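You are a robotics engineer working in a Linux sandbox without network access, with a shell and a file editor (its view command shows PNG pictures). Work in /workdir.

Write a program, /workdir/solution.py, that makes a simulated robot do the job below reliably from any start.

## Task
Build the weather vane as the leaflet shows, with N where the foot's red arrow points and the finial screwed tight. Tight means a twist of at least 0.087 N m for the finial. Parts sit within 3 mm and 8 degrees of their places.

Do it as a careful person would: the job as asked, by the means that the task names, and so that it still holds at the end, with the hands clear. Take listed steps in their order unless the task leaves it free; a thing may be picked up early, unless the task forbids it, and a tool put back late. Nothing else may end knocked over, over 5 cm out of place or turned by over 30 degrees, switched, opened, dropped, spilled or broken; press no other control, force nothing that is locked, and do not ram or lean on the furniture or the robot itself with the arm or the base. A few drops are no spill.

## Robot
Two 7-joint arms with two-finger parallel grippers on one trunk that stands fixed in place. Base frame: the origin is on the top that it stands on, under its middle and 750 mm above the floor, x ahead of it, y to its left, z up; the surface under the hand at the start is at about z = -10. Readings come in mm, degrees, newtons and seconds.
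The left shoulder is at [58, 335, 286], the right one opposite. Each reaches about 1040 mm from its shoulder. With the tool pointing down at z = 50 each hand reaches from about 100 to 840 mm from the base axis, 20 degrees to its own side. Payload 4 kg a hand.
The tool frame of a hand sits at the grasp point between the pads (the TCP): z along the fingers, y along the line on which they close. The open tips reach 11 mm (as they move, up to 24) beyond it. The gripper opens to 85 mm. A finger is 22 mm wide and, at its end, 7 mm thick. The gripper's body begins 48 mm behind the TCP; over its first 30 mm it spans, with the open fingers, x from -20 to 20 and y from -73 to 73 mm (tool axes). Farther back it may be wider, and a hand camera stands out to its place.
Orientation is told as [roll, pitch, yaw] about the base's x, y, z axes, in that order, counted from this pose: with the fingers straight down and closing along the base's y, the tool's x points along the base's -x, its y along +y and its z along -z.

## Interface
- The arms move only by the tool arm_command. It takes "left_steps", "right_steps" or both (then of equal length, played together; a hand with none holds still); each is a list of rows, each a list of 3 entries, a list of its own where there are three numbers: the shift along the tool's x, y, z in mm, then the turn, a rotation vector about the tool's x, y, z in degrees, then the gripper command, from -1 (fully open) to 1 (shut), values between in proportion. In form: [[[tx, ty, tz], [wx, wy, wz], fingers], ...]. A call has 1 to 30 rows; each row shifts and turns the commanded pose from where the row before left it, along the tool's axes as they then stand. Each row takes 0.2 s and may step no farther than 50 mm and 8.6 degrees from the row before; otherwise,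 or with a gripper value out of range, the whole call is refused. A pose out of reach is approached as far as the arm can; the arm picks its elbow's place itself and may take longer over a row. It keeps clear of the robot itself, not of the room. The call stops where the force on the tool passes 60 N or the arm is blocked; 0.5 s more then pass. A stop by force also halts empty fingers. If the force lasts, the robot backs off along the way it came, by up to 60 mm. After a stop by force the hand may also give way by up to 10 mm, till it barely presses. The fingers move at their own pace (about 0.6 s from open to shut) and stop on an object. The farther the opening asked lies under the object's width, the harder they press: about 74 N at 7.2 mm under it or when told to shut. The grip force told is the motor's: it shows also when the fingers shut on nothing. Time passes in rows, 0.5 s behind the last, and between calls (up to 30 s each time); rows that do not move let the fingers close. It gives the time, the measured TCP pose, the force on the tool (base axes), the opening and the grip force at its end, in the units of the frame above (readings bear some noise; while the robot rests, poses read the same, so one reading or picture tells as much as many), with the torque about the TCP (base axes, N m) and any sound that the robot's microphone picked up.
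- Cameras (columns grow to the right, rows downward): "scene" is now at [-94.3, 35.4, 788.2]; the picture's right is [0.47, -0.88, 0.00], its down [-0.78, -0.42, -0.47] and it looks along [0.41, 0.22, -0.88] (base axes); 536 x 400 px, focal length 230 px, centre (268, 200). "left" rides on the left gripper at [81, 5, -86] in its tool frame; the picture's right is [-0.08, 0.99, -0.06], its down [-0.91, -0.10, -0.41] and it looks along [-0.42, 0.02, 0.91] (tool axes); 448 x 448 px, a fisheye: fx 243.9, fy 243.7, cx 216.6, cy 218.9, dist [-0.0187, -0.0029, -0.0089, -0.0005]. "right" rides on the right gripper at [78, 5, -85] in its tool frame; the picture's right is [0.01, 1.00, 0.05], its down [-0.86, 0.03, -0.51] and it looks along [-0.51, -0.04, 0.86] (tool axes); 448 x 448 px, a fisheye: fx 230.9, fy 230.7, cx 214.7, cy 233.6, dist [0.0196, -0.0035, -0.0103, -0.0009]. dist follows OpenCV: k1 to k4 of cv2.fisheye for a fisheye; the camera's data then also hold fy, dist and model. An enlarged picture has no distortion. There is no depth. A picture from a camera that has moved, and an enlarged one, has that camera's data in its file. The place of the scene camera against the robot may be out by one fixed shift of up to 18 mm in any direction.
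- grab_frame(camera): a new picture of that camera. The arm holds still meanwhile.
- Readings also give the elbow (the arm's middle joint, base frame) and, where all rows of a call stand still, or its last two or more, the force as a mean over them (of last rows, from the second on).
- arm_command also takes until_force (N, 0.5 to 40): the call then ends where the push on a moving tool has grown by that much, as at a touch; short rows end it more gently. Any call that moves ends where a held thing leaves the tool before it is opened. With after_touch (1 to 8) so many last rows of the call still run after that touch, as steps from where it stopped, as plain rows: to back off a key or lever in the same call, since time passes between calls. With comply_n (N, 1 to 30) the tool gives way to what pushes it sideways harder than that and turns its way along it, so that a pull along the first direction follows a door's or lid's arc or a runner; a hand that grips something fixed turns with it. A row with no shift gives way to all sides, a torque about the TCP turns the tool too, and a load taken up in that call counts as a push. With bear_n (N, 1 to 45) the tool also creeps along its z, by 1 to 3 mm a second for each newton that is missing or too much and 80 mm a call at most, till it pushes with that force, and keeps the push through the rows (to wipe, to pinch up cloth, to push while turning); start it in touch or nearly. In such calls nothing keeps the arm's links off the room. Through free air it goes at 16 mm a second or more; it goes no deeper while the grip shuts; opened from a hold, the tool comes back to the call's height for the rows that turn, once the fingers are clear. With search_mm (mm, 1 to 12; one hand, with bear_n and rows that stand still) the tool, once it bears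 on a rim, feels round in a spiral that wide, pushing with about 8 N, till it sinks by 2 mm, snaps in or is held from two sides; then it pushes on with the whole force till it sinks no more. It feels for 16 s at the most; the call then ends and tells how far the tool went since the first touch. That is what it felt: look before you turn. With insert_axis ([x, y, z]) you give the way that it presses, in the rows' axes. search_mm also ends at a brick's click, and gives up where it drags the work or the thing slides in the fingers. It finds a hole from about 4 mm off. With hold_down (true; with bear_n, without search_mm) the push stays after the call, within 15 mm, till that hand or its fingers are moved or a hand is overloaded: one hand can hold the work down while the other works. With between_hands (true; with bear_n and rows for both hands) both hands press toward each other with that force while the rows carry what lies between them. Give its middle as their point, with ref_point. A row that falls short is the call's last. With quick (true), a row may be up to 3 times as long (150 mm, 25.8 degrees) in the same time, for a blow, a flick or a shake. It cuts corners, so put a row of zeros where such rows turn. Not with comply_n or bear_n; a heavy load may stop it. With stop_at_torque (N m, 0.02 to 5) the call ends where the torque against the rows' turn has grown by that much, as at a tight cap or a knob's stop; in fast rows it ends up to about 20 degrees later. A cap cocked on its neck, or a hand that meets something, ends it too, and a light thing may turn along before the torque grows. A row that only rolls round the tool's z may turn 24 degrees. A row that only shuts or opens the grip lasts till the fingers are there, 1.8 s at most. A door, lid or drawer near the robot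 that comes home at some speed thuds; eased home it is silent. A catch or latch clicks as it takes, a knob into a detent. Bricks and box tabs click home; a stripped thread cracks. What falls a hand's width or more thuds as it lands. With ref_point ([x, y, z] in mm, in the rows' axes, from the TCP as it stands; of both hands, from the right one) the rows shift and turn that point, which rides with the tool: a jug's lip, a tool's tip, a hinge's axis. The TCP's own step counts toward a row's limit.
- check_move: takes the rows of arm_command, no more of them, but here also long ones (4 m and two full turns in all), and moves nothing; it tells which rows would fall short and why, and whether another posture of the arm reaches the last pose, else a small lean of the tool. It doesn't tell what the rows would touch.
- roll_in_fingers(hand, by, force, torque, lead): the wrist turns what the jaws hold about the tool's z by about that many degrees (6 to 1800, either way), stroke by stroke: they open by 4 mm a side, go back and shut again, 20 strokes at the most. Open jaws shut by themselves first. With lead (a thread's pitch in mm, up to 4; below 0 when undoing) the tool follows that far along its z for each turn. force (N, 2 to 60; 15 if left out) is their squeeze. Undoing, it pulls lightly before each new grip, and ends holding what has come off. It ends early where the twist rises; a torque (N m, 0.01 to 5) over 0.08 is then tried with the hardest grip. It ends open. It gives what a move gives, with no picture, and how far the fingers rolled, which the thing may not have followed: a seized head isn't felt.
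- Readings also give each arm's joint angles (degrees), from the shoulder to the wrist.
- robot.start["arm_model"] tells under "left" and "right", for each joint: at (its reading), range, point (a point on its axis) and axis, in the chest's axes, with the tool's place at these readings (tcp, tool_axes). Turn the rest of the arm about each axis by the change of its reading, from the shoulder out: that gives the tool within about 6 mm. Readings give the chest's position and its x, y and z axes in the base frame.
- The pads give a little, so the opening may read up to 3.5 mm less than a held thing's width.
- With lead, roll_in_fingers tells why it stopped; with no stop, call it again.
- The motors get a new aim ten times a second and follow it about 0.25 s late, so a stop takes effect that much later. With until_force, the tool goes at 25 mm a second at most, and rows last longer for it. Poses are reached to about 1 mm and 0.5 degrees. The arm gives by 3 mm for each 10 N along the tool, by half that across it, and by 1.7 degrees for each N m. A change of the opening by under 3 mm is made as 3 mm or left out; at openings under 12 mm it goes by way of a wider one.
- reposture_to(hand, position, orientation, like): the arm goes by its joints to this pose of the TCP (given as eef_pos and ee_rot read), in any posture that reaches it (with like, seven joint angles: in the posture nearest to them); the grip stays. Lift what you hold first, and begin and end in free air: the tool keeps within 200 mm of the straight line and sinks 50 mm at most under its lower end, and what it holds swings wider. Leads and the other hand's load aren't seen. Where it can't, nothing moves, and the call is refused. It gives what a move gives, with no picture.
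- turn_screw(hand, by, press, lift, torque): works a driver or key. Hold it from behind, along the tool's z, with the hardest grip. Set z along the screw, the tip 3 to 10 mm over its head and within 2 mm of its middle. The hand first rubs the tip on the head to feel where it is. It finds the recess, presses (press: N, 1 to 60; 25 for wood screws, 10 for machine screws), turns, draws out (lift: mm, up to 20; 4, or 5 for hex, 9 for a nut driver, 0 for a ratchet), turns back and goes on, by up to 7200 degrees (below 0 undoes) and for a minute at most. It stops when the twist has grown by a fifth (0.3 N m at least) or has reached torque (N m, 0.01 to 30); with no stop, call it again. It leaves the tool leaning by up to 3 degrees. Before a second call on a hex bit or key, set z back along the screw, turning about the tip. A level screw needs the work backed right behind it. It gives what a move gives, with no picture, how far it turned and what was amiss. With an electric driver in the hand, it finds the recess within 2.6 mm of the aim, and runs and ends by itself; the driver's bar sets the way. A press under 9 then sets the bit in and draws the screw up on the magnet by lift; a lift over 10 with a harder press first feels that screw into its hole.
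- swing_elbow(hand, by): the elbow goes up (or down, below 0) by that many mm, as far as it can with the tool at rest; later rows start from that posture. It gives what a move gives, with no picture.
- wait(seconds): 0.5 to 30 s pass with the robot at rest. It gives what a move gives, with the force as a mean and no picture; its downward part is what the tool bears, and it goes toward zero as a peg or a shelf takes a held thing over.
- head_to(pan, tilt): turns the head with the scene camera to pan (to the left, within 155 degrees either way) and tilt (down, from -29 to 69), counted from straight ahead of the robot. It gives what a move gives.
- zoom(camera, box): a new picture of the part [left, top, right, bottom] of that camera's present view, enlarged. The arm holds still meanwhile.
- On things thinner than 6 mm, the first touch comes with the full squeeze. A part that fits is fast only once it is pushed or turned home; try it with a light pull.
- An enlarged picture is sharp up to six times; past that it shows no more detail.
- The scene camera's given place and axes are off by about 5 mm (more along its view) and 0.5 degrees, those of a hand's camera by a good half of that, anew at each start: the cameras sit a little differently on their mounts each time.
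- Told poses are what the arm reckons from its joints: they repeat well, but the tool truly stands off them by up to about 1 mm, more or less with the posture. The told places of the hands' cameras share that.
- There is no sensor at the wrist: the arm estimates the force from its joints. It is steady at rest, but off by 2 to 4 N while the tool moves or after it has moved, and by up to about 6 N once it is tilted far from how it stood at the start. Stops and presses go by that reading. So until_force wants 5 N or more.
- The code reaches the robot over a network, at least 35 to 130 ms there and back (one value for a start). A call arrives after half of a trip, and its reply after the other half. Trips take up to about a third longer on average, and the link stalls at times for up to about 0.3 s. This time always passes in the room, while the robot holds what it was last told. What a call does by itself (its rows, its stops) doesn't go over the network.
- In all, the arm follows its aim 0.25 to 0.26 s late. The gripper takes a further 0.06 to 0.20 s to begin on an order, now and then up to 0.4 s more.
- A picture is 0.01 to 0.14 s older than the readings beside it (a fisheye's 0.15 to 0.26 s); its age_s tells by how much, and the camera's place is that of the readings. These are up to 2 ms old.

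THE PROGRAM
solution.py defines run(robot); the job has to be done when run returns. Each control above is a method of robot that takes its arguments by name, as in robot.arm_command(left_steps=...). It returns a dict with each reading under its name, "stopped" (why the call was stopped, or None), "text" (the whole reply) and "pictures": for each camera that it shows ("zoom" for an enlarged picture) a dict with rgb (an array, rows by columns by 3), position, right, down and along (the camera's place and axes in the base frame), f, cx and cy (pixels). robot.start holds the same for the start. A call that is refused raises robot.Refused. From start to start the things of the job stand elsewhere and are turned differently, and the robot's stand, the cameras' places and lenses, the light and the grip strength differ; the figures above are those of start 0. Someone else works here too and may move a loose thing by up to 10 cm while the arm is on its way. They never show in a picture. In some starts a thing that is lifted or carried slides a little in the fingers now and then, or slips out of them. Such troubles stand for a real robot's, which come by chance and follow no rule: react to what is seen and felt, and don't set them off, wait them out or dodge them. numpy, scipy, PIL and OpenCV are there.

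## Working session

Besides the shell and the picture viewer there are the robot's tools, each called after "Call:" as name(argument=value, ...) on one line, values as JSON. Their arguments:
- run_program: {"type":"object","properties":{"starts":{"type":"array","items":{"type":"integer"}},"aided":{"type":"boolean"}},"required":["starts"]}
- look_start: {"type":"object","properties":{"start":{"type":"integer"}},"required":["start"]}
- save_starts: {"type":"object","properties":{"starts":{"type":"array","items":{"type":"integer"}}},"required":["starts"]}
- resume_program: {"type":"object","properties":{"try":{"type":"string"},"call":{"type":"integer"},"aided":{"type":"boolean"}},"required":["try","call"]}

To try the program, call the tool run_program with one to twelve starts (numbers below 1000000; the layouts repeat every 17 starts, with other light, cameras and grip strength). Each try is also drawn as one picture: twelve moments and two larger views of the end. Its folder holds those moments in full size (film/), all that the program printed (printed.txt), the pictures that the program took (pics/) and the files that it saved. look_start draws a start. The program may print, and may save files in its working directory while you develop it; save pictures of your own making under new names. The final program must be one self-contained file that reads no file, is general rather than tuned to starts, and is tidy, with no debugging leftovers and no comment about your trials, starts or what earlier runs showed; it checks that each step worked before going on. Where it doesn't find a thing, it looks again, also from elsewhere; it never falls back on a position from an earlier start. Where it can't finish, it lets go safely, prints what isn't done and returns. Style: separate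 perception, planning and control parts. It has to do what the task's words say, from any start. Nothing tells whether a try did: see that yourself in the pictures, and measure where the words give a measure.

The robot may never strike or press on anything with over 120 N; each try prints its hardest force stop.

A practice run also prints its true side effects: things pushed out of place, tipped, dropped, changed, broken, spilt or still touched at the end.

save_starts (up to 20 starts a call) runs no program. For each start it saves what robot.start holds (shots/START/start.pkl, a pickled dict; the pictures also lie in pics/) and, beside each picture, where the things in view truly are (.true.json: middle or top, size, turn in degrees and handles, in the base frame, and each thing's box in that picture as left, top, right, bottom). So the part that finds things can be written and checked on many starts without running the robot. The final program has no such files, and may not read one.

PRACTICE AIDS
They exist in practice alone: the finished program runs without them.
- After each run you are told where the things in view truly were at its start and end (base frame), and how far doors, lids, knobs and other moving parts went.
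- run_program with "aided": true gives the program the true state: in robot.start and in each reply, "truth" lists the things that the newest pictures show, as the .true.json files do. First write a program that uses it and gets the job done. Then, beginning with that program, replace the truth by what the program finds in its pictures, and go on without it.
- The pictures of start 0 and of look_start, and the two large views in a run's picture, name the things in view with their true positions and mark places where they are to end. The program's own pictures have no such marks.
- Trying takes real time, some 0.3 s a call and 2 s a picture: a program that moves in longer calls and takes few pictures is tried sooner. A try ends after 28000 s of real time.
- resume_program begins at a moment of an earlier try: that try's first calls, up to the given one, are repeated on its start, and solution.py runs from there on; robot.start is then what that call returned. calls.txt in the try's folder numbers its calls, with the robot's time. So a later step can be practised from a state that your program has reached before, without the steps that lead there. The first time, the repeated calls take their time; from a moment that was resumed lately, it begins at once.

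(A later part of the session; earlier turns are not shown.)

View /workdir/runs/012_start1/film.png

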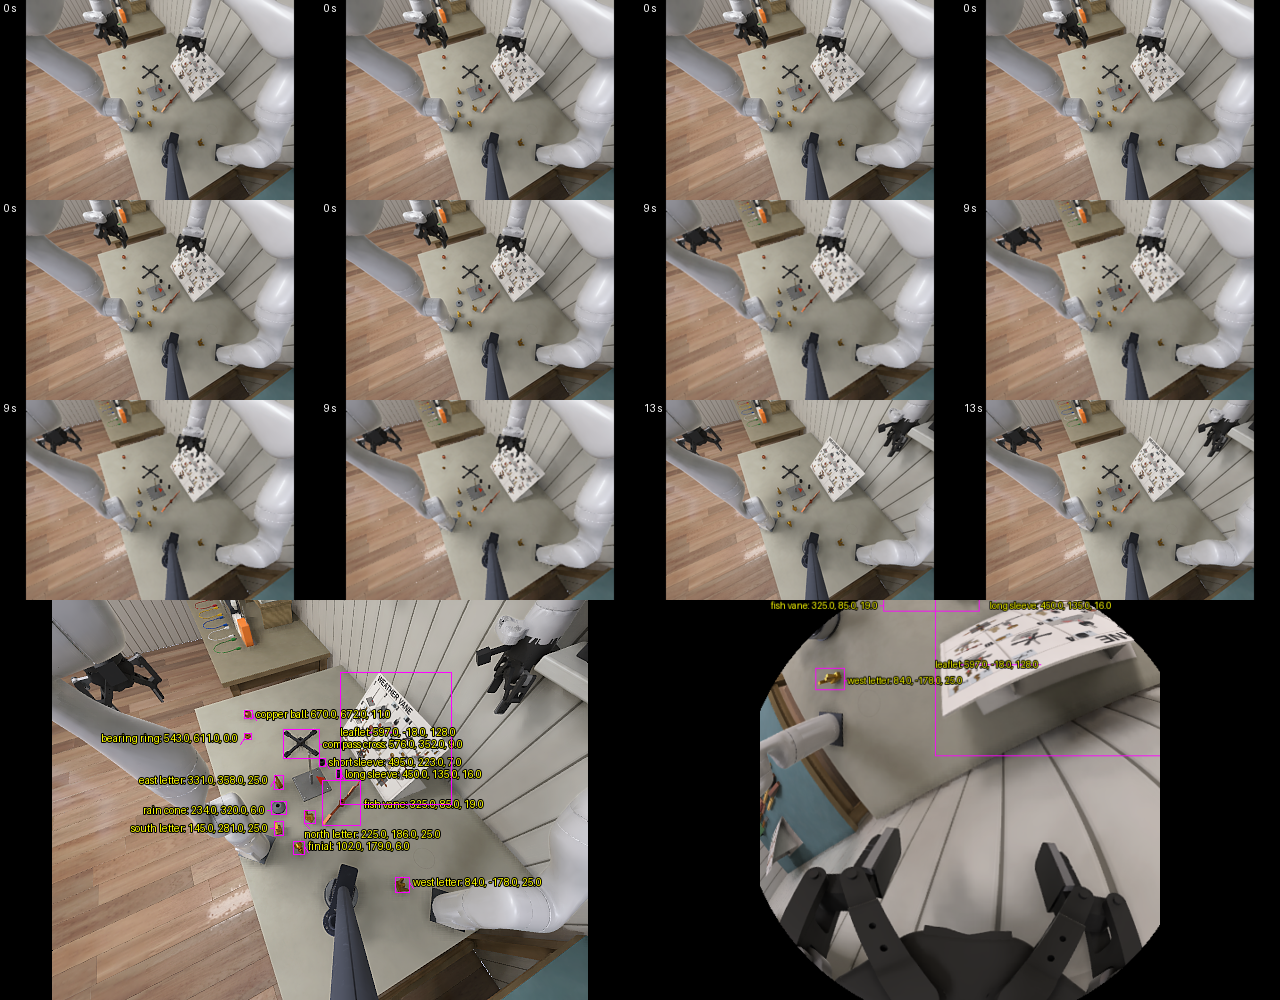

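```bash
cd /workdir && wc -l src/*.py dev/*.py && cat src/a_geometry.py src/b1_shapes.py
```

```text
  137 src/a_geometry.py
  195 src/b1_shapes.py
   73 src/b2_scene.py
  165 src/c1_fit.py
  169 src/c2_find.py
  182 src/d1_kinematics.py
   44 src/d2_plan.py
  108 src/e1_control.py
  149 src/f1_lookout.py
    9 dev/build.py
   78 dev/bundle.py
   40 dev/common.py
    9 dev/ed.py
   42 dev/explore.py
    1 dev/extra.py
   65 dev/lib0.py
   11 dev/mont.py
   41 dev/rect.py
   14 dev/t_survey.py
   63 dev/trace.py
   14 dev/viz.py
 1609 total
"""Builds the weather vane of the leaflet with two arms and their hand cameras.

Lengths are in mm, angles in degrees, poses are 4 x 4 matrices in the base frame.
The file has these parts: geometry, shapes, the scene, perception, planning, control and the job.
"""
import heapq
import itertools
from collections import namedtuple
from contextlib import suppress
from functools import lru_cache

import cv2
import numpy as np
from scipy.spatial import ConvexHull
from scipy.spatial.transform import Rotation

# =============================================================================
# Geometry
# =============================================================================

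X, Y, Z = np.eye(3)
TOOL_DOWN = np.diag([-1.0, 1.0, -1.0, 1.0])
inverse = np.linalg.inv


def length(vectors):
    return np.sqrt(np.einsum("...i,...i", vectors, vectors))


def unit(vectors):
    return vectors / np.maximum(length(vectors), 1e-9)[..., None]


def turn(axis, degrees):
    """The pose (or poses) turned about a unit axis through the origin."""
    angle = np.radians(degrees)[..., None, None]
    cross = np.zeros((4, 4))
    cross[:3, :3] = [[0, -axis[2], axis[1]], [axis[2], 0, -axis[0]], [-axis[1], axis[0], 0]]
    return np.eye(4) + np.sin(angle) * cross + (1 - np.cos(angle)) * (cross @ cross)


def shift(offset):
    """The pose (or poses) shifted by an offset."""
    offset = np.asarray(offset, float)
    pose = np.tile(np.eye(4), offset.shape[:-1] + (1, 1))
    pose[..., :3, 3] = offset
    return pose


def placed(pose, points):
    """Points given in a pose's axes, told in the axes that the pose is given in."""
    return points @ np.swapaxes(pose[..., :3, :3], -1, -2) + pose[..., None, :3, 3]


def nudged(pose, step):
    """The pose shifted by step[:3] and turned about its own origin by the vector step[3:]."""
    result = pose.copy()
    result[:3, :3] = Rotation.from_rotvec(step[3:6], degrees=True).as_matrix() @ pose[:3, :3]
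    result[:3, 3] += step[:3]
    return result


def step_between(start, end):
    """The step that nudges one pose (or each of many) onto another."""
    rotation = end[..., :3, :3] @ np.swapaxes(start[..., :3, :3], -1, -2)
    return np.concatenate([end[..., :3, 3] - start[..., :3, 3],
                           Rotation.from_matrix(rotation).as_rotvec(degrees=True)], -1)


def between(start, end, stride, swing):
    """Poses along the straight way to `end`, at most `stride` and `swing` apart."""
    step = step_between(start, end)
    count = int(max(1, np.ceil(length(step[:3]) / stride), np.ceil(length(step[3:]) / swing)))
    return [nudged(start, step * (i + 1) / count) for i in range(count)]


def raised(pose, height):
    return shift(height * Z) @ pose


def heading(pose):
    return np.degrees(np.arctan2(pose[1, 0], pose[0, 0]))


def lean(pose):
    """The angle between a pose's z and the vertical."""
    return np.degrees(np.arccos(np.clip(pose[..., 2, 2], -1, 1)))


Solid = namedtuple("Solid", "pose half radius")   # a box, grown by a radius in its x and y


def rod(start, end, radius, overhang=0.0):
    start, end = np.asarray(start, float), np.asarray(end, float)
    pose = shift((start + end) / 2)
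    pose[:3, :3] = Rotation.align_vectors(unit(end - start), Z)[0].as_matrix()
    return Solid(pose, (length(end - start) / 2 + overhang) * Z, radius)


def box(pose, low, high, radius=0.0):
    low, high = np.asarray(low, float), np.asarray(high, float)
    return Solid(pose @ shift((low + high) / 2), (high - low) / 2 - radius * (X + Y), radius)


def distance(points, solid):
    over = np.maximum(np.abs((points - solid.pose[:3, 3]) @ solid.pose[:3, :3]) - solid.half, 0)
    return np.sqrt(np.maximum(length(over[..., :2]) - solid.radius, 0) ** 2 + over[..., 2] ** 2)


def clearance(centres, radii, solids):
    """How far each set of spheres keeps from the solids, up to 40 mm; centres is (sets, spheres, 3)."""
    result = np.full(len(centres), 40.0)
    middle = (centres.min(1) + centres.max(1)) / 2
    spread = (length(centres - middle[:, None]) + radii).max(1)
    for solid in solids:
        near = distance(middle, solid) - spread < result
        if near.any():
            result[near] = np.minimum(result[near], (distance(centres[near], solid) - radii).min(1))
    return result


def obstructed(eyes, points, solids, margin):
    """Which lines from the eye (or eyes) to the points pass within the margin of a solid."""
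    eyes, points = np.broadcast_arrays(eyes, points)
    result = np.zeros(len(points), bool)
    for solid in solids:
        off_line = length(np.cross(solid.pose[:3, 3] - points, unit(eyes - points)))
        near = np.flatnonzero(~result & (off_line < length(solid.half) + solid.radius + margin))
        nearest, stride = (eyes[near] + points[near]) / 2, (eyes[near] - points[near]) / 4
        for _ in range(8):
            gap = distance(nearest, solid)
            result[near] |= gap < margin
            falls = distance(nearest + stride / 50, solid) < gap
            nearest, stride = nearest + np.where(falls[:, None], stride, -stride), stride / 2
    return result


# =============================================================================
# Shapes
# =============================================================================

class Shape:
    """A body made of convex pieces, with closed lines (rims of holes, paint) marked on it."""

    def __init__(self, pieces, marks=()):
        self.pieces, self.marks = [np.asarray(p, float) for p in pieces], list(marks)
        self.corners = np.concatenate(self.pieces)
        self.middle = (self.corners.min(0) + self.corners.max(0)) / 2
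        self.radius = length(self.corners - self.middle).max()
        planes, ends, sides, owners = [], [], [], []
        for index, piece in enumerate(self.pieces):
            hull = ConvexHull(piece)
            planes.append(np.unique(hull.equations.round(5), axis=0))
            for face, corner in np.ndindex(len(hull.simplices), 3):
                other = hull.neighbors[face, corner]
                normals = hull.equations[[face, other], :3]
                if face < other and normals[0] @ normals[1] < 0.9999:
                    ends.append(piece[np.delete(hull.simplices[face], corner)])
                    sides.append(normals)
                    owners.append(index)
        for line, normal in self.marks:
            ends += list(zip(line, np.roll(line, 1, 0)))
            sides += [(normal, normal)] * len(line)
            owners += [-1] * len(line)
        self.planes, self.first_planes = np.concatenate(planes), np.cumsum([0] + [len(p) for p in planes[:-1]])
        self.ends, self.sides, self.owners = np.array(ends), np.array(sides), np.array(owners)
        self.sharp = ((self.sides[:, 0] * self.sides[:, 1]).sum(1) < 0.5) | (self.owners < 0)

    def scaled(self, scale):
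        return Shape([p * scale for p in self.pieces], [(line * scale, normal) for line, normal in self.marks])

    def hides(self, points, eye):
        """Which of the points lie behind or within the body, seen from the eye."""
        at_point = points @ self.planes[:, :3].T + self.planes[:, 3] + 0.02
        at_eye = self.planes[:, :3] @ eye + self.planes[:, 3] + 0.02
        crossing = at_point / (at_point - at_eye + 1e-12)
        enter = np.where(at_point > 0, np.where(at_eye > 0, 2, crossing), 0)
        leave = np.where((at_point <= 0) & (at_eye > 0), crossing, 1)
        return (np.maximum.reduceat(enter, self.first_planes, 1)
                < np.minimum.reduceat(leave, self.first_planes, 1)).any(1)

    def edges(self, eye, spacing):
        """Points along the edges that show from the eye, their directions, and which are outline."""
        facing = (self.sides * (eye - self.ends[:, :1])).sum(2) > 0
        outline = facing[:, 0] != facing[:, 1]
        shown = np.flatnonzero(outline | (self.sharp & facing.all(1)))
        spans = self.ends[shown, 1] - self.ends[shown, 0]
        run = np.append(0, np.cumsum(length(np.cross(spans, unit(eye - self.middle)))))
        where = np.interp(np.arange(spacing / 2, run[-1], spacing), run, range(len(run)))
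        edge, share = where.astype(int), where[:, None] % 1
        points, owners = self.ends[shown[edge], 0] + share * spans[edge], self.owners[shown[edge]]
        within = np.maximum.reduceat(points @ self.planes[:, :3].T + self.planes[:, 3], self.first_planes, 1) < 0.01
        keep = ((within.sum(1) < 2) | (owners < 0)) & ~self.hides(points, eye)
        return points[keep], unit(spans[edge])[keep], outline[shown[edge]][keep]


def block(xs, ys, zs):
    return np.array(list(itertools.product(xs, ys, zs)), float)


def slab(outline, thickness):
    """A convex outline in x and z, made thick along y."""
    return np.array([(x, y, z) for x, z in outline for y in (-thickness / 2, thickness / 2)], float)


def circle(radius, z, count=32):
    angles = (np.arange(count) + 0.5) * 2 * np.pi / count
    return np.column_stack([radius * np.cos(angles), radius * np.sin(angles), np.full(count, z)])


def lathe(*profile):
    return np.concatenate([circle(radius, z) for radius, z in profile])


def bore(radius, height, count=32):
    return [(circle(radius, height, count), Z), (circle(radius, 0, count), -Z)]


def tube(radius, height, bevel=0.7):
    return lathe((radius - bevel, 0), (radius, bevel), (radius, height - bevel), (radius - bevel, height))


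def letter(*strokes):
    return Shape([block((-14, 14), (-9.9, 9.9), (0, 12.3)), block((-15.9, 15.9), (-9.9, 9.9), (12.3, 16))]
                 + [slab(stroke, 8) for stroke in strokes])


def bar(left, right, low, high):
    return list(itertools.product((left, right), (low, high)))


def fourfold(*pieces):
    return [placed(turn(Z, angle), piece) for angle in (0, 90, 180, 270) for piece in pieces]


PLATE, SQUARE_TOP, THREAD_FOOT, SPINDLE_TOP = 8.0, 73.0, 184.0, 194.3
TENON_RADIUS, TENON_FOOT, TENON_TOP = 85.0, 10.0, 21.0
FOOT_PLATE = np.concatenate([block((-60, 60), (-60, 60), (1.3, PLATE - 1.3)), block((-58.7, 58.7), (-58.7, 58.7), (0, PLATE))])
ARROW = np.array([(-24, 30, PLATE), (24, 30, PLATE), (0, 58, PLATE)])

# The kit at its nominal size; the size of the kit at hand is measured on its foot.
# The foot's y points north. A letter reads along its x.
SHAPES = {
    "plate": Shape([FOOT_PLATE]),
    "foot": Shape([FOOT_PLATE, block((-5, 5), (-5, 5), (PLATE, SQUARE_TOP)), lathe((4, SQUARE_TOP), (4, THREAD_FOOT)),
                   lathe((3.7, THREAD_FOOT), (3.7, SPINDLE_TOP - 1.3), (2.9, SPINDLE_TOP))], [(ARROW, Z)]),
    "rain cone": Shape([lathe((26, 0), (26, 9), (13, 20))], bore(7.6, 20) + [(circle(13, 20), Z)]),
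    "short sleeve": Shape([tube(13, 22)], bore(7.5, 22)),
    "compass cross": Shape([block((-13, 13), (-13, 13), (0, 26))] + fourfold(
        block((13, 71.2), (-5.8, 5.8), (0.2, TENON_FOOT)), block((71.2, 98.9), (-9.8, 9.8), (0.2, TENON_FOOT)),
        np.concatenate([block((78, 92), (-4, 4), (TENON_FOOT, TENON_TOP - 1)),
                        block((79, 91), (-3, 3), (TENON_TOP,))])), bore(7.6, 26, 4)),
    "N": letter(bar(-16, -9, 16, 56), bar(9, 16, 16, 56), [(-9, 44), (-9, 56), (9, 28), (9, 16)]),
    "E": letter(bar(-15, -8, 16, 56), bar(-8, 15, 16, 23), bar(-8, 10, 32.5, 39.5), bar(-8, 15, 49, 56)),
    "S": letter(*[[(s * x, 36 + s * z) for x, z in stroke] for s in (1, -1) for stroke in (
        [(-15, 13), (-9, 20), (15, 20), (15, 13)], bar(-15, -8, 3.5, 13))],
        [(-15, 39.5), (9, 39.5), (15, 32.5), (-9, 32.5)]),
    "W": letter(*[[(s * x, z) for x, z in stroke] for s in (1, -1) for stroke in (
        [(5, 16), (12, 16), (20, 56), (13.5, 56)], [(0, 33), (5, 16), (7.76, 29), (3.3, 46), (0, 46)])]),
    "copper ball": Shape([lathe(*[(np.sqrt(18 ** 2 - z ** 2), z + 15) for z in np.linspace(-15, 15, 9)])],
                         bore(4.55, 30) + bore(9.95, 30)),
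    "long sleeve": Shape([tube(9, 40)], bore(4.55, 40)),
    "bearing ring": Shape([tube(14, 10)], bore(4.55, 10)),
    "fish vane": Shape([tube(11, 26), block((-30, 70), (-3.6, 3.6), (9.3, 16.5)),
                        slab([(70, 0), (70, 26), (110, 13)], 10),
                        slab([(-94, 13), (-72, 3), (-50, 0), (-34, 3), (-26, 14), (-34, 29), (-74, 30), (-94, 19)], 2),
                        slab([(-74, 30), (-66, 46), (-34, 29)], 2),
                        slab([(-94, 19), (-112, 36), (-106, 16), (-94, 16)], 2),
                        slab([(-94, 13), (-112, 0), (-106, 16), (-94, 16)], 2)], bore(4.55, 26)),
    "finial": Shape([lathe((13.2, 0), (14, 0.8), (14, 13.6), (7, 18)),
                     lathe((7, 18), (9.8, 25), (8.8, 27.7), (2, 42))], [(circle(4.4, 0), -Z)]),
}
LETTERS = ("N", "E", "S", "W")
TUBES = ("short sleeve", "copper ball", "long sleeve", "bearing ring")
ROUND = TUBES + ("rain cone", "finial")
GREY = ("rain cone", "short sleeve", "compass cross", "long sleeve")

# The leaflet's steps in their order: the part, what carries it, and its place on that.
STEPS = {
    "rain cone": ("foot", shift(8 * Z)),
    "short sleeve": ("foot", shift(28 * Z)),
    "compass cross": ("foot", shift(50 * Z)),
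    "S": ("compass cross", shift((0, -TENON_RADIUS, TENON_FOOT)) @ turn(Z, 90)),
    "N": ("compass cross", shift((0, TENON_RADIUS, TENON_FOOT)) @ turn(Z, 90)),
    "W": ("compass cross", shift((-TENON_RADIUS, 0, TENON_FOOT))),
    "E": ("compass cross", shift((TENON_RADIUS, 0, TENON_FOOT))),
    "copper ball": ("foot", shift(76 * Z)),
    "long sleeve": ("foot", shift(106 * Z)),
    "bearing ring": ("foot", shift(146 * Z)),
    "fish vane": ("foot", shift(156 * Z)),
    "finial": ("foot", shift(THREAD_FOOT * Z)),
}


def symmetries(name):
    """The turns that leave a part as it was."""
    stride = 15 if name in ROUND else {"plate": 90, "compass cross": 90, "W": 180}.get(name, 360)
    return turn(Z, np.arange(0, 360, stride))


def resting_turns(name):
    """The ways in which a part can rest on the table, the usual one first."""
    if name in LETTERS:
        edge = {"N": 90, "W": 84}.get(name, 91)
        return [np.eye(4), turn(X, 98.5), turn(X, -98.5), turn(Y, edge), turn(Y, -edge), turn(X, 180)]
    if name in TUBES:
        return [np.eye(4), turn(Y, 90)]
    if name == "finial":
        return [turn(Y, 109), np.eye(4)]
    return [np.eye(4)] + {"fish vane": [turn(X, 90), turn(X, -90)], "rain cone": [turn(Y, 180), turn(Y, 90)],
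                          "compass cross": [turn(Y, 180)]}.get(name, [])


def tip_reach(gap):
    """How far the fingertips stand beyond the TCP at this opening."""
    return np.sqrt(57.15 ** 2 - (gap / 2 - 4.9) ** 2) - 32.3


@lru_cache(maxsize=None)
def hand_shape(gap):
    """The hand, a little larger than life: what it may hide from a camera."""
    tip, side = tip_reach(gap), gap / 2
    knuckle = [(x, y + dy, z + dz) for x in (-20, 20) for y, z in ((12.7, -77), (side + 7.8, tip - 45))
               for dy, dz, _ in circle(7, 0, 8)]
    half = [np.concatenate([block((-11.7, 11.7), (side - 0.7, side + 8.3), (tip, tip - 39)),
                            block((-9, 9), (side + 15,), (tip - 12, tip - 45))]), np.array(knuckle),
            np.concatenate([block((-15, 15), (side + 8, side + 34), (tip - 41, tip - 52)),
                            block((-15, 15), (20, 58 + side * 0.4), (-75, -100))])]
    return Shape(half + [piece * [1, -1, 1] for piece in half] + [
        block((-19, 19), (-40, 40), (-51, -105)), block((-38, 38), (-38, 38), (-66, -150))])
```

```bash
cd /workdir && cat src/b2_scene.py src/c1_fit.py
```

```text
# =============================================================================
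# The scene
# =============================================================================

MAST = [rod((0, 0, -20), (0, 0, 71), 50), rod((0, 0, 71), (0, 0, 88), 33), box(np.eye(4), (-107, -27, 87), (71, 27, 108), 4),
        rod((-80, 0, 95), (-80, 0, 126), 35), rod((0, 0, 107), (-163, 0, 735), 20), rod((-150, 0, 740), (-150, 0, 950), 105)]
WALL = [box(np.eye(4), (770, -2000, -100), (900, 2000, 2000)), box(np.eye(4), (695, -2000, 440), (900, 2000, 510))]
TABLE_NEAR, TABLE_FAR, TABLE_HALF_WIDTH = -190.0, 770.0, 640.0
PAGE_LEAN, PAGE_HALF_WIDTH, PAGE_HEIGHT = 30.0, 199.0, 287.0

Leaflet = namedtuple("Leaflet", "pose size doubt")   # the pose is that of the middle of the page's lower edge


class Scene:
    """What is known of the table and of the things on it."""

    def __init__(self):
        self.table = -5.0
        self.scale, self.shapes = 1.0, SHAPES
        self.poses = {}
        self.mounted = []
        self.leaflet = None

    def resize(self, scale):
        self.scale, self.shapes = scale, {name: shape.scaled(scale) for name, shape in SHAPES.items()}

    def middle(self, name, pose=None):
        return placed(self.poses[name] if pose is None else pose, self.shapes[name].middle[None])[0]

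    def resting(self, name, rotation, spot):
        """The pose of a part that rests, turned like this, with its middle over the spot."""
        shape = self.shapes[name]
        offset = spot[:2] - self.middle(name, rotation)[:2]
        return shift((*offset, self.table - placed(rotation, shape.corners)[:, 2].min())) @ rotation

    def goal(self, name):
        carrier, place = STEPS[name]
        return self.poses[carrier] @ shift((self.scale - 1) * place[:3, 3]) @ place

    def covers(self, *but):
        return [(self.shapes[name], pose) for name, pose in self.poses.items() if name not in but]

    def on_table(self, points):
        return ((points[..., 0] > TABLE_NEAR) & (points[..., 0] < TABLE_FAR)
                & (np.abs(points[..., 1] - self.poses["foot"][1, 3]) < TABLE_HALF_WIDTH))

    def solids_of(self, name, pose):
        pieces = self.shapes[name].pieces
        if name in LETTERS:
            pieces = [np.concatenate(pieces[:2]), np.concatenate(pieces[2:])]
        solids = []
        for piece in pieces:
            low, high = piece.min(0), piece.max(0)
            is_round = length(piece[:, :2]).max() < 1.02 * high[:2].min()
            solids.append(box(pose, low, high, high[:2].min() * is_round))
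        return solids

    def fixtures(self):
        """The mast, the wall and the leaflet."""
        if self.leaflet is None:
            return MAST + WALL
        (stand, size, doubt), side = self.leaflet, PAGE_HALF_WIDTH
        return MAST + WALL + [
            box(stand @ pose, np.multiply(low, size) - doubt, np.multiply(high, size) + doubt)
            for pose, low, high in ((turn(X, -PAGE_LEAN), (-side, 0, 0), (side, 5, PAGE_HEIGHT)),
                                    (np.eye(4), (-side, 60, 0), (side, 182, 104)),
                                    (np.eye(4), (-side, 115, 0), (side, 170, 200)))]

    def solids(self, *but):
        return self.fixtures() + [solid for name, pose in self.poses.items() if name not in but
                                  for solid in self.solids_of(name, pose)]


# =============================================================================
# Perception
# =============================================================================

SURE, LIKELY = 0.8, 0.65   # shares of a body's edges that a picture must show in place


class Picture:
    """A picture with its camera.

    `correction` is the camera's true pose in its told one; `covers` are (shape, pose) close before it.
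    """

    def __init__(self, data, correction=np.eye(4), covers=()):
        self.rgb = np.asarray(data["rgb"], np.float32)
        self.size = np.array(self.rgb.shape[1::-1])
        self.told = shift(data["position"])
        self.told[:3, :3] = Rotation.from_matrix(
            np.column_stack([data["right"], data["down"], data["along"]])).as_matrix()
        self.pose, self.covers = self.told @ correction, list(covers)
        self.eye = self.pose[:3, 3]
        self.focal = np.array([data["f"], data.get("fy", data["f"])])
        self.centre = np.array([data["cx"], data["cy"]]) - 0.5
        self.distortion = np.append(1, data["dist"])[::-1] if data.get("model") == "fisheye" else None
        self.blurred = {}

    def project(self, points, pose=np.eye(4)):
        local = placed(inverse(self.pose) @ pose, points)
        if self.distortion is None:
            return local[..., :2] / np.maximum(local[..., 2:], 1) * self.focal + self.centre
        angle = np.arctan2(length(local[..., :2]), local[..., 2])[..., None]
        bent = angle * np.polyval(self.distortion, np.minimum(angle, 1.2) ** 2)
        return unit(local[..., :2]) * bent * self.focal + self.centre

    def shows(self, points, covers=()):
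        """Which of the points lie in the picture, with no cover before them."""
        pixels, rays = self.project(points), unit(points - self.eye)
        shown = ((pixels > 4) & (pixels < self.size - 5)).all(1) & (rays @ self.pose[:3, 2] > 0.55)
        for shape, pose in self.covers + list(covers):
            near = shown & (length(np.cross(placed(pose, shape.middle[None]) - self.eye, rays)) < shape.radius)
            if near.any():
                shown[near] = ~shape.hides(placed(inverse(pose), points[near]), placed(inverse(pose), self.eye[None])[0])
        return shown

    def sample(self, pixels, blur):
        blur = round(blur, 1)
        if blur not in self.blurred:
            self.blurred[blur] = cv2.GaussianBlur(self.rgb, (0, 0), blur)
        return cv2.remap(self.blurred[blur], pixels.astype(np.float32), None, cv2.INTER_CUBIC,
                         borderMode=cv2.BORDER_REPLICATE).clip(0, 255)

    def grain(self, point):
        """The size of a pixel at that point."""
        return max((point - self.eye) @ self.pose[:3, 2], 20) / self.focal[0]


Match = namedtuple("Match", "points pixels normals offsets strength outline grain share_shown")
# One body in one picture. `pose_of` gives its pose from the unknowns; `covers` are (shape, pose) before it.
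Sight = namedtuple("Sight", "picture shape pose_of covers", defaults=[()])


def match_edges(picture, shape, pose, covers, search):
    """Finds the picture's edge next to each point on the body's edges, within `search` mm."""
    eye = picture.eye[None]
    grain = picture.grain(placed(pose, shape.middle[None])[0])
    points, directions, outline = shape.edges(placed(inverse(pose), eye)[0], max(4 * grain, 0.8))
    pixels = picture.project(points, pose)
    keep = picture.shows(placed(pose, points), covers)
    points, pixels, outline = points[keep], pixels[keep], outline[keep]
    if not len(points):
        return Match(points, pixels, pixels, np.zeros(0), np.zeros(0), outline, grain, 0.0)
    along = unit(picture.project(points + 0.1 * directions[keep], pose) - pixels)
    normals = along[:, ::-1] * [1, -1]
    stride = max(search / grain, 4) / 10
    steps = np.arange(-12, 13)
    across = pixels[:, None] + (steps * stride)[:, None] * normals[:, None]
    colours = sum(picture.sample(across + side * along[:, None], max(0.7, 0.6 * stride)) for side in (-2, 0, 2)) / 3
    slope = length(colours[:, 2:] - colours[:, :-2]) / min(2 * stride, 2.5)
    before, at, after = slope[:, :-2], slope[:, 1:-1], slope[:, 2:]
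    contrast = np.maximum(at - 0.8, 0) / (colours[:, 2:-2].mean(2) + 40)
    strength = np.where((at >= before) & (at > after), contrast / (contrast + 0.05), 0)
    best = np.arange(len(points)), np.argmax(strength * np.exp(-(steps[2:-2] / 11) ** 2), 1)
    peak = np.clip((after - before)[best] / (2 * (2 * at - after - before)[best] + 1e-6), -1, 1)
    return Match(points, pixels, normals, (best[1] - 10 + peak) * stride, strength[best], outline, grain, keep.mean())


def support(matches, tolerance=0.4):
    """The share of the bodies' edges that the pictures show in place; outlines count most."""
    found = sum(((np.abs(m.offsets) < max(1.2, tolerance / m.grain)) * np.minimum(1, m.strength / 0.35))
                @ np.where(m.outline, 1, 0.3) for m in matches)
    return found / (sum(np.where(m.outline, 1, 0.3).sum() for m in matches) + 5)


def fit(sights, spread, searches=(3, 2, 1.2, 0.8), start=None):
    """The unknowns that lay the bodies' edges on those in the pictures, and the last matches.

    `spread` tells how far from zero each unknown is likely to be.
    """
    spread = np.asarray(spread, float)
    values = np.zeros(len(spread)) if start is None else np.array(start, float)
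    free = np.flatnonzero(spread)
    for search in searches:
        misses, rates, weights, widths = [], [], [], []
        for picture, shape, pose_of, covers in sights:
            match = match_edges(picture, shape, pose_of(values), covers, search)
            moved = picture.project(match.points, np.array([pose_of(values + 0.01 * e) for e in np.eye(len(spread))[free]]))
            rates.append(((moved - match.pixels) * match.normals).sum(2).T * match.grain / 0.01)
            misses.append(match.offsets * match.grain)
            weights.append(match.strength * np.where(match.outline, 1, 0.5) / (0.5 + 2 * match.grain) ** 2)
            widths.append(np.full(len(match.points), max(search / 3, match.grain)))
        misses, rates, weights, widths = map(np.concatenate, (misses, rates, weights, widths))
        step = np.zeros(len(free))
        for leniency in (4, 2, 1, 1, 1):
            trust = weights / (1 + ((misses - rates @ step) / (leniency * widths)) ** 2) ** 2
            step = np.linalg.solve(rates.T * trust @ rates + np.diag(spread[free] ** -2),
                                   rates.T * trust @ misses - values[free] / spread[free] ** 2)
        values[free] += step
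    return values, [match_edges(s.picture, s.shape, s.pose_of(values), s.covers, searches[-1]) for s in sights]


Finding = namedtuple("Finding", "name pose support match")


def refit(picture, scene, name, pose, spread, searches=(3, 2, 1.2, 0.8), covers=(), axes=np.eye(4)):
    """Lays a body on the picture; `spread` is for its shifts and turns, about its middle in these axes."""
    pivot = axes.copy()
    pivot[:3, 3] = scene.middle(name, pose)
    from_pivot = inverse(pivot) @ pose

    def pose_of(step):
        return pivot @ nudged(np.eye(4), step) @ from_pivot

    step, matches = fit([Sight(picture, scene.shapes[name], pose_of, scene.covers(name) + list(covers))], spread, searches)
    return Finding(name, pose_of(step), support(matches), matches[0])


def calibrate(views, foot, camera_spread):
    """Measures the foot and the cameras together, from views of it given as (camera, picture).

    Returns the foot's pose, the kit's scale, each camera's correction and each view's support.
    The unknowns are the foot's place, heading and scale, six for each camera and a small shift for each view.
    """
    cameras = sorted({camera for camera, _ in views})

    def foot_pose(values):
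        return shift(values[:3]) @ foot @ turn(Z, values[3])

    def correction(values, camera):
        return nudged(np.eye(4), values[5 + 6 * cameras.index(camera):])

    def sight(index, camera, picture):
        def pose_of(values):
            true_camera = shift(values[::-1][3 * index:][:3]) @ picture.told @ correction(values, camera)
            return picture.pose @ inverse(true_camera) @ foot_pose(values) @ np.diag([1 + values[4] / 100] * 3 + [1])
        return Sight(picture, SHAPES["foot"], pose_of)

    spread = np.concatenate([(30, 30, 3, 5, 4), np.tile((1, 1, 1, 0.1, 0.1, 0.1), len(cameras)) * camera_spread,
                             np.full(3 * len(views), 0.1 * camera_spread)])
    values, matches = fit([sight(i, *view) for i, view in enumerate(views)], spread, (14, 11, 8, 6, 4, 3, 2, 1.5, 1, 0.8))
    OFFS[:]=[values[::-1][:3*len(views)].reshape(-1,3)]  #DBG
    return (foot_pose(values), 1 + values[4] / 100, {camera: correction(values, camera) for camera in cameras},
            [support([match], 0.6) for match in matches])
OFFS=[]  #DBG
```

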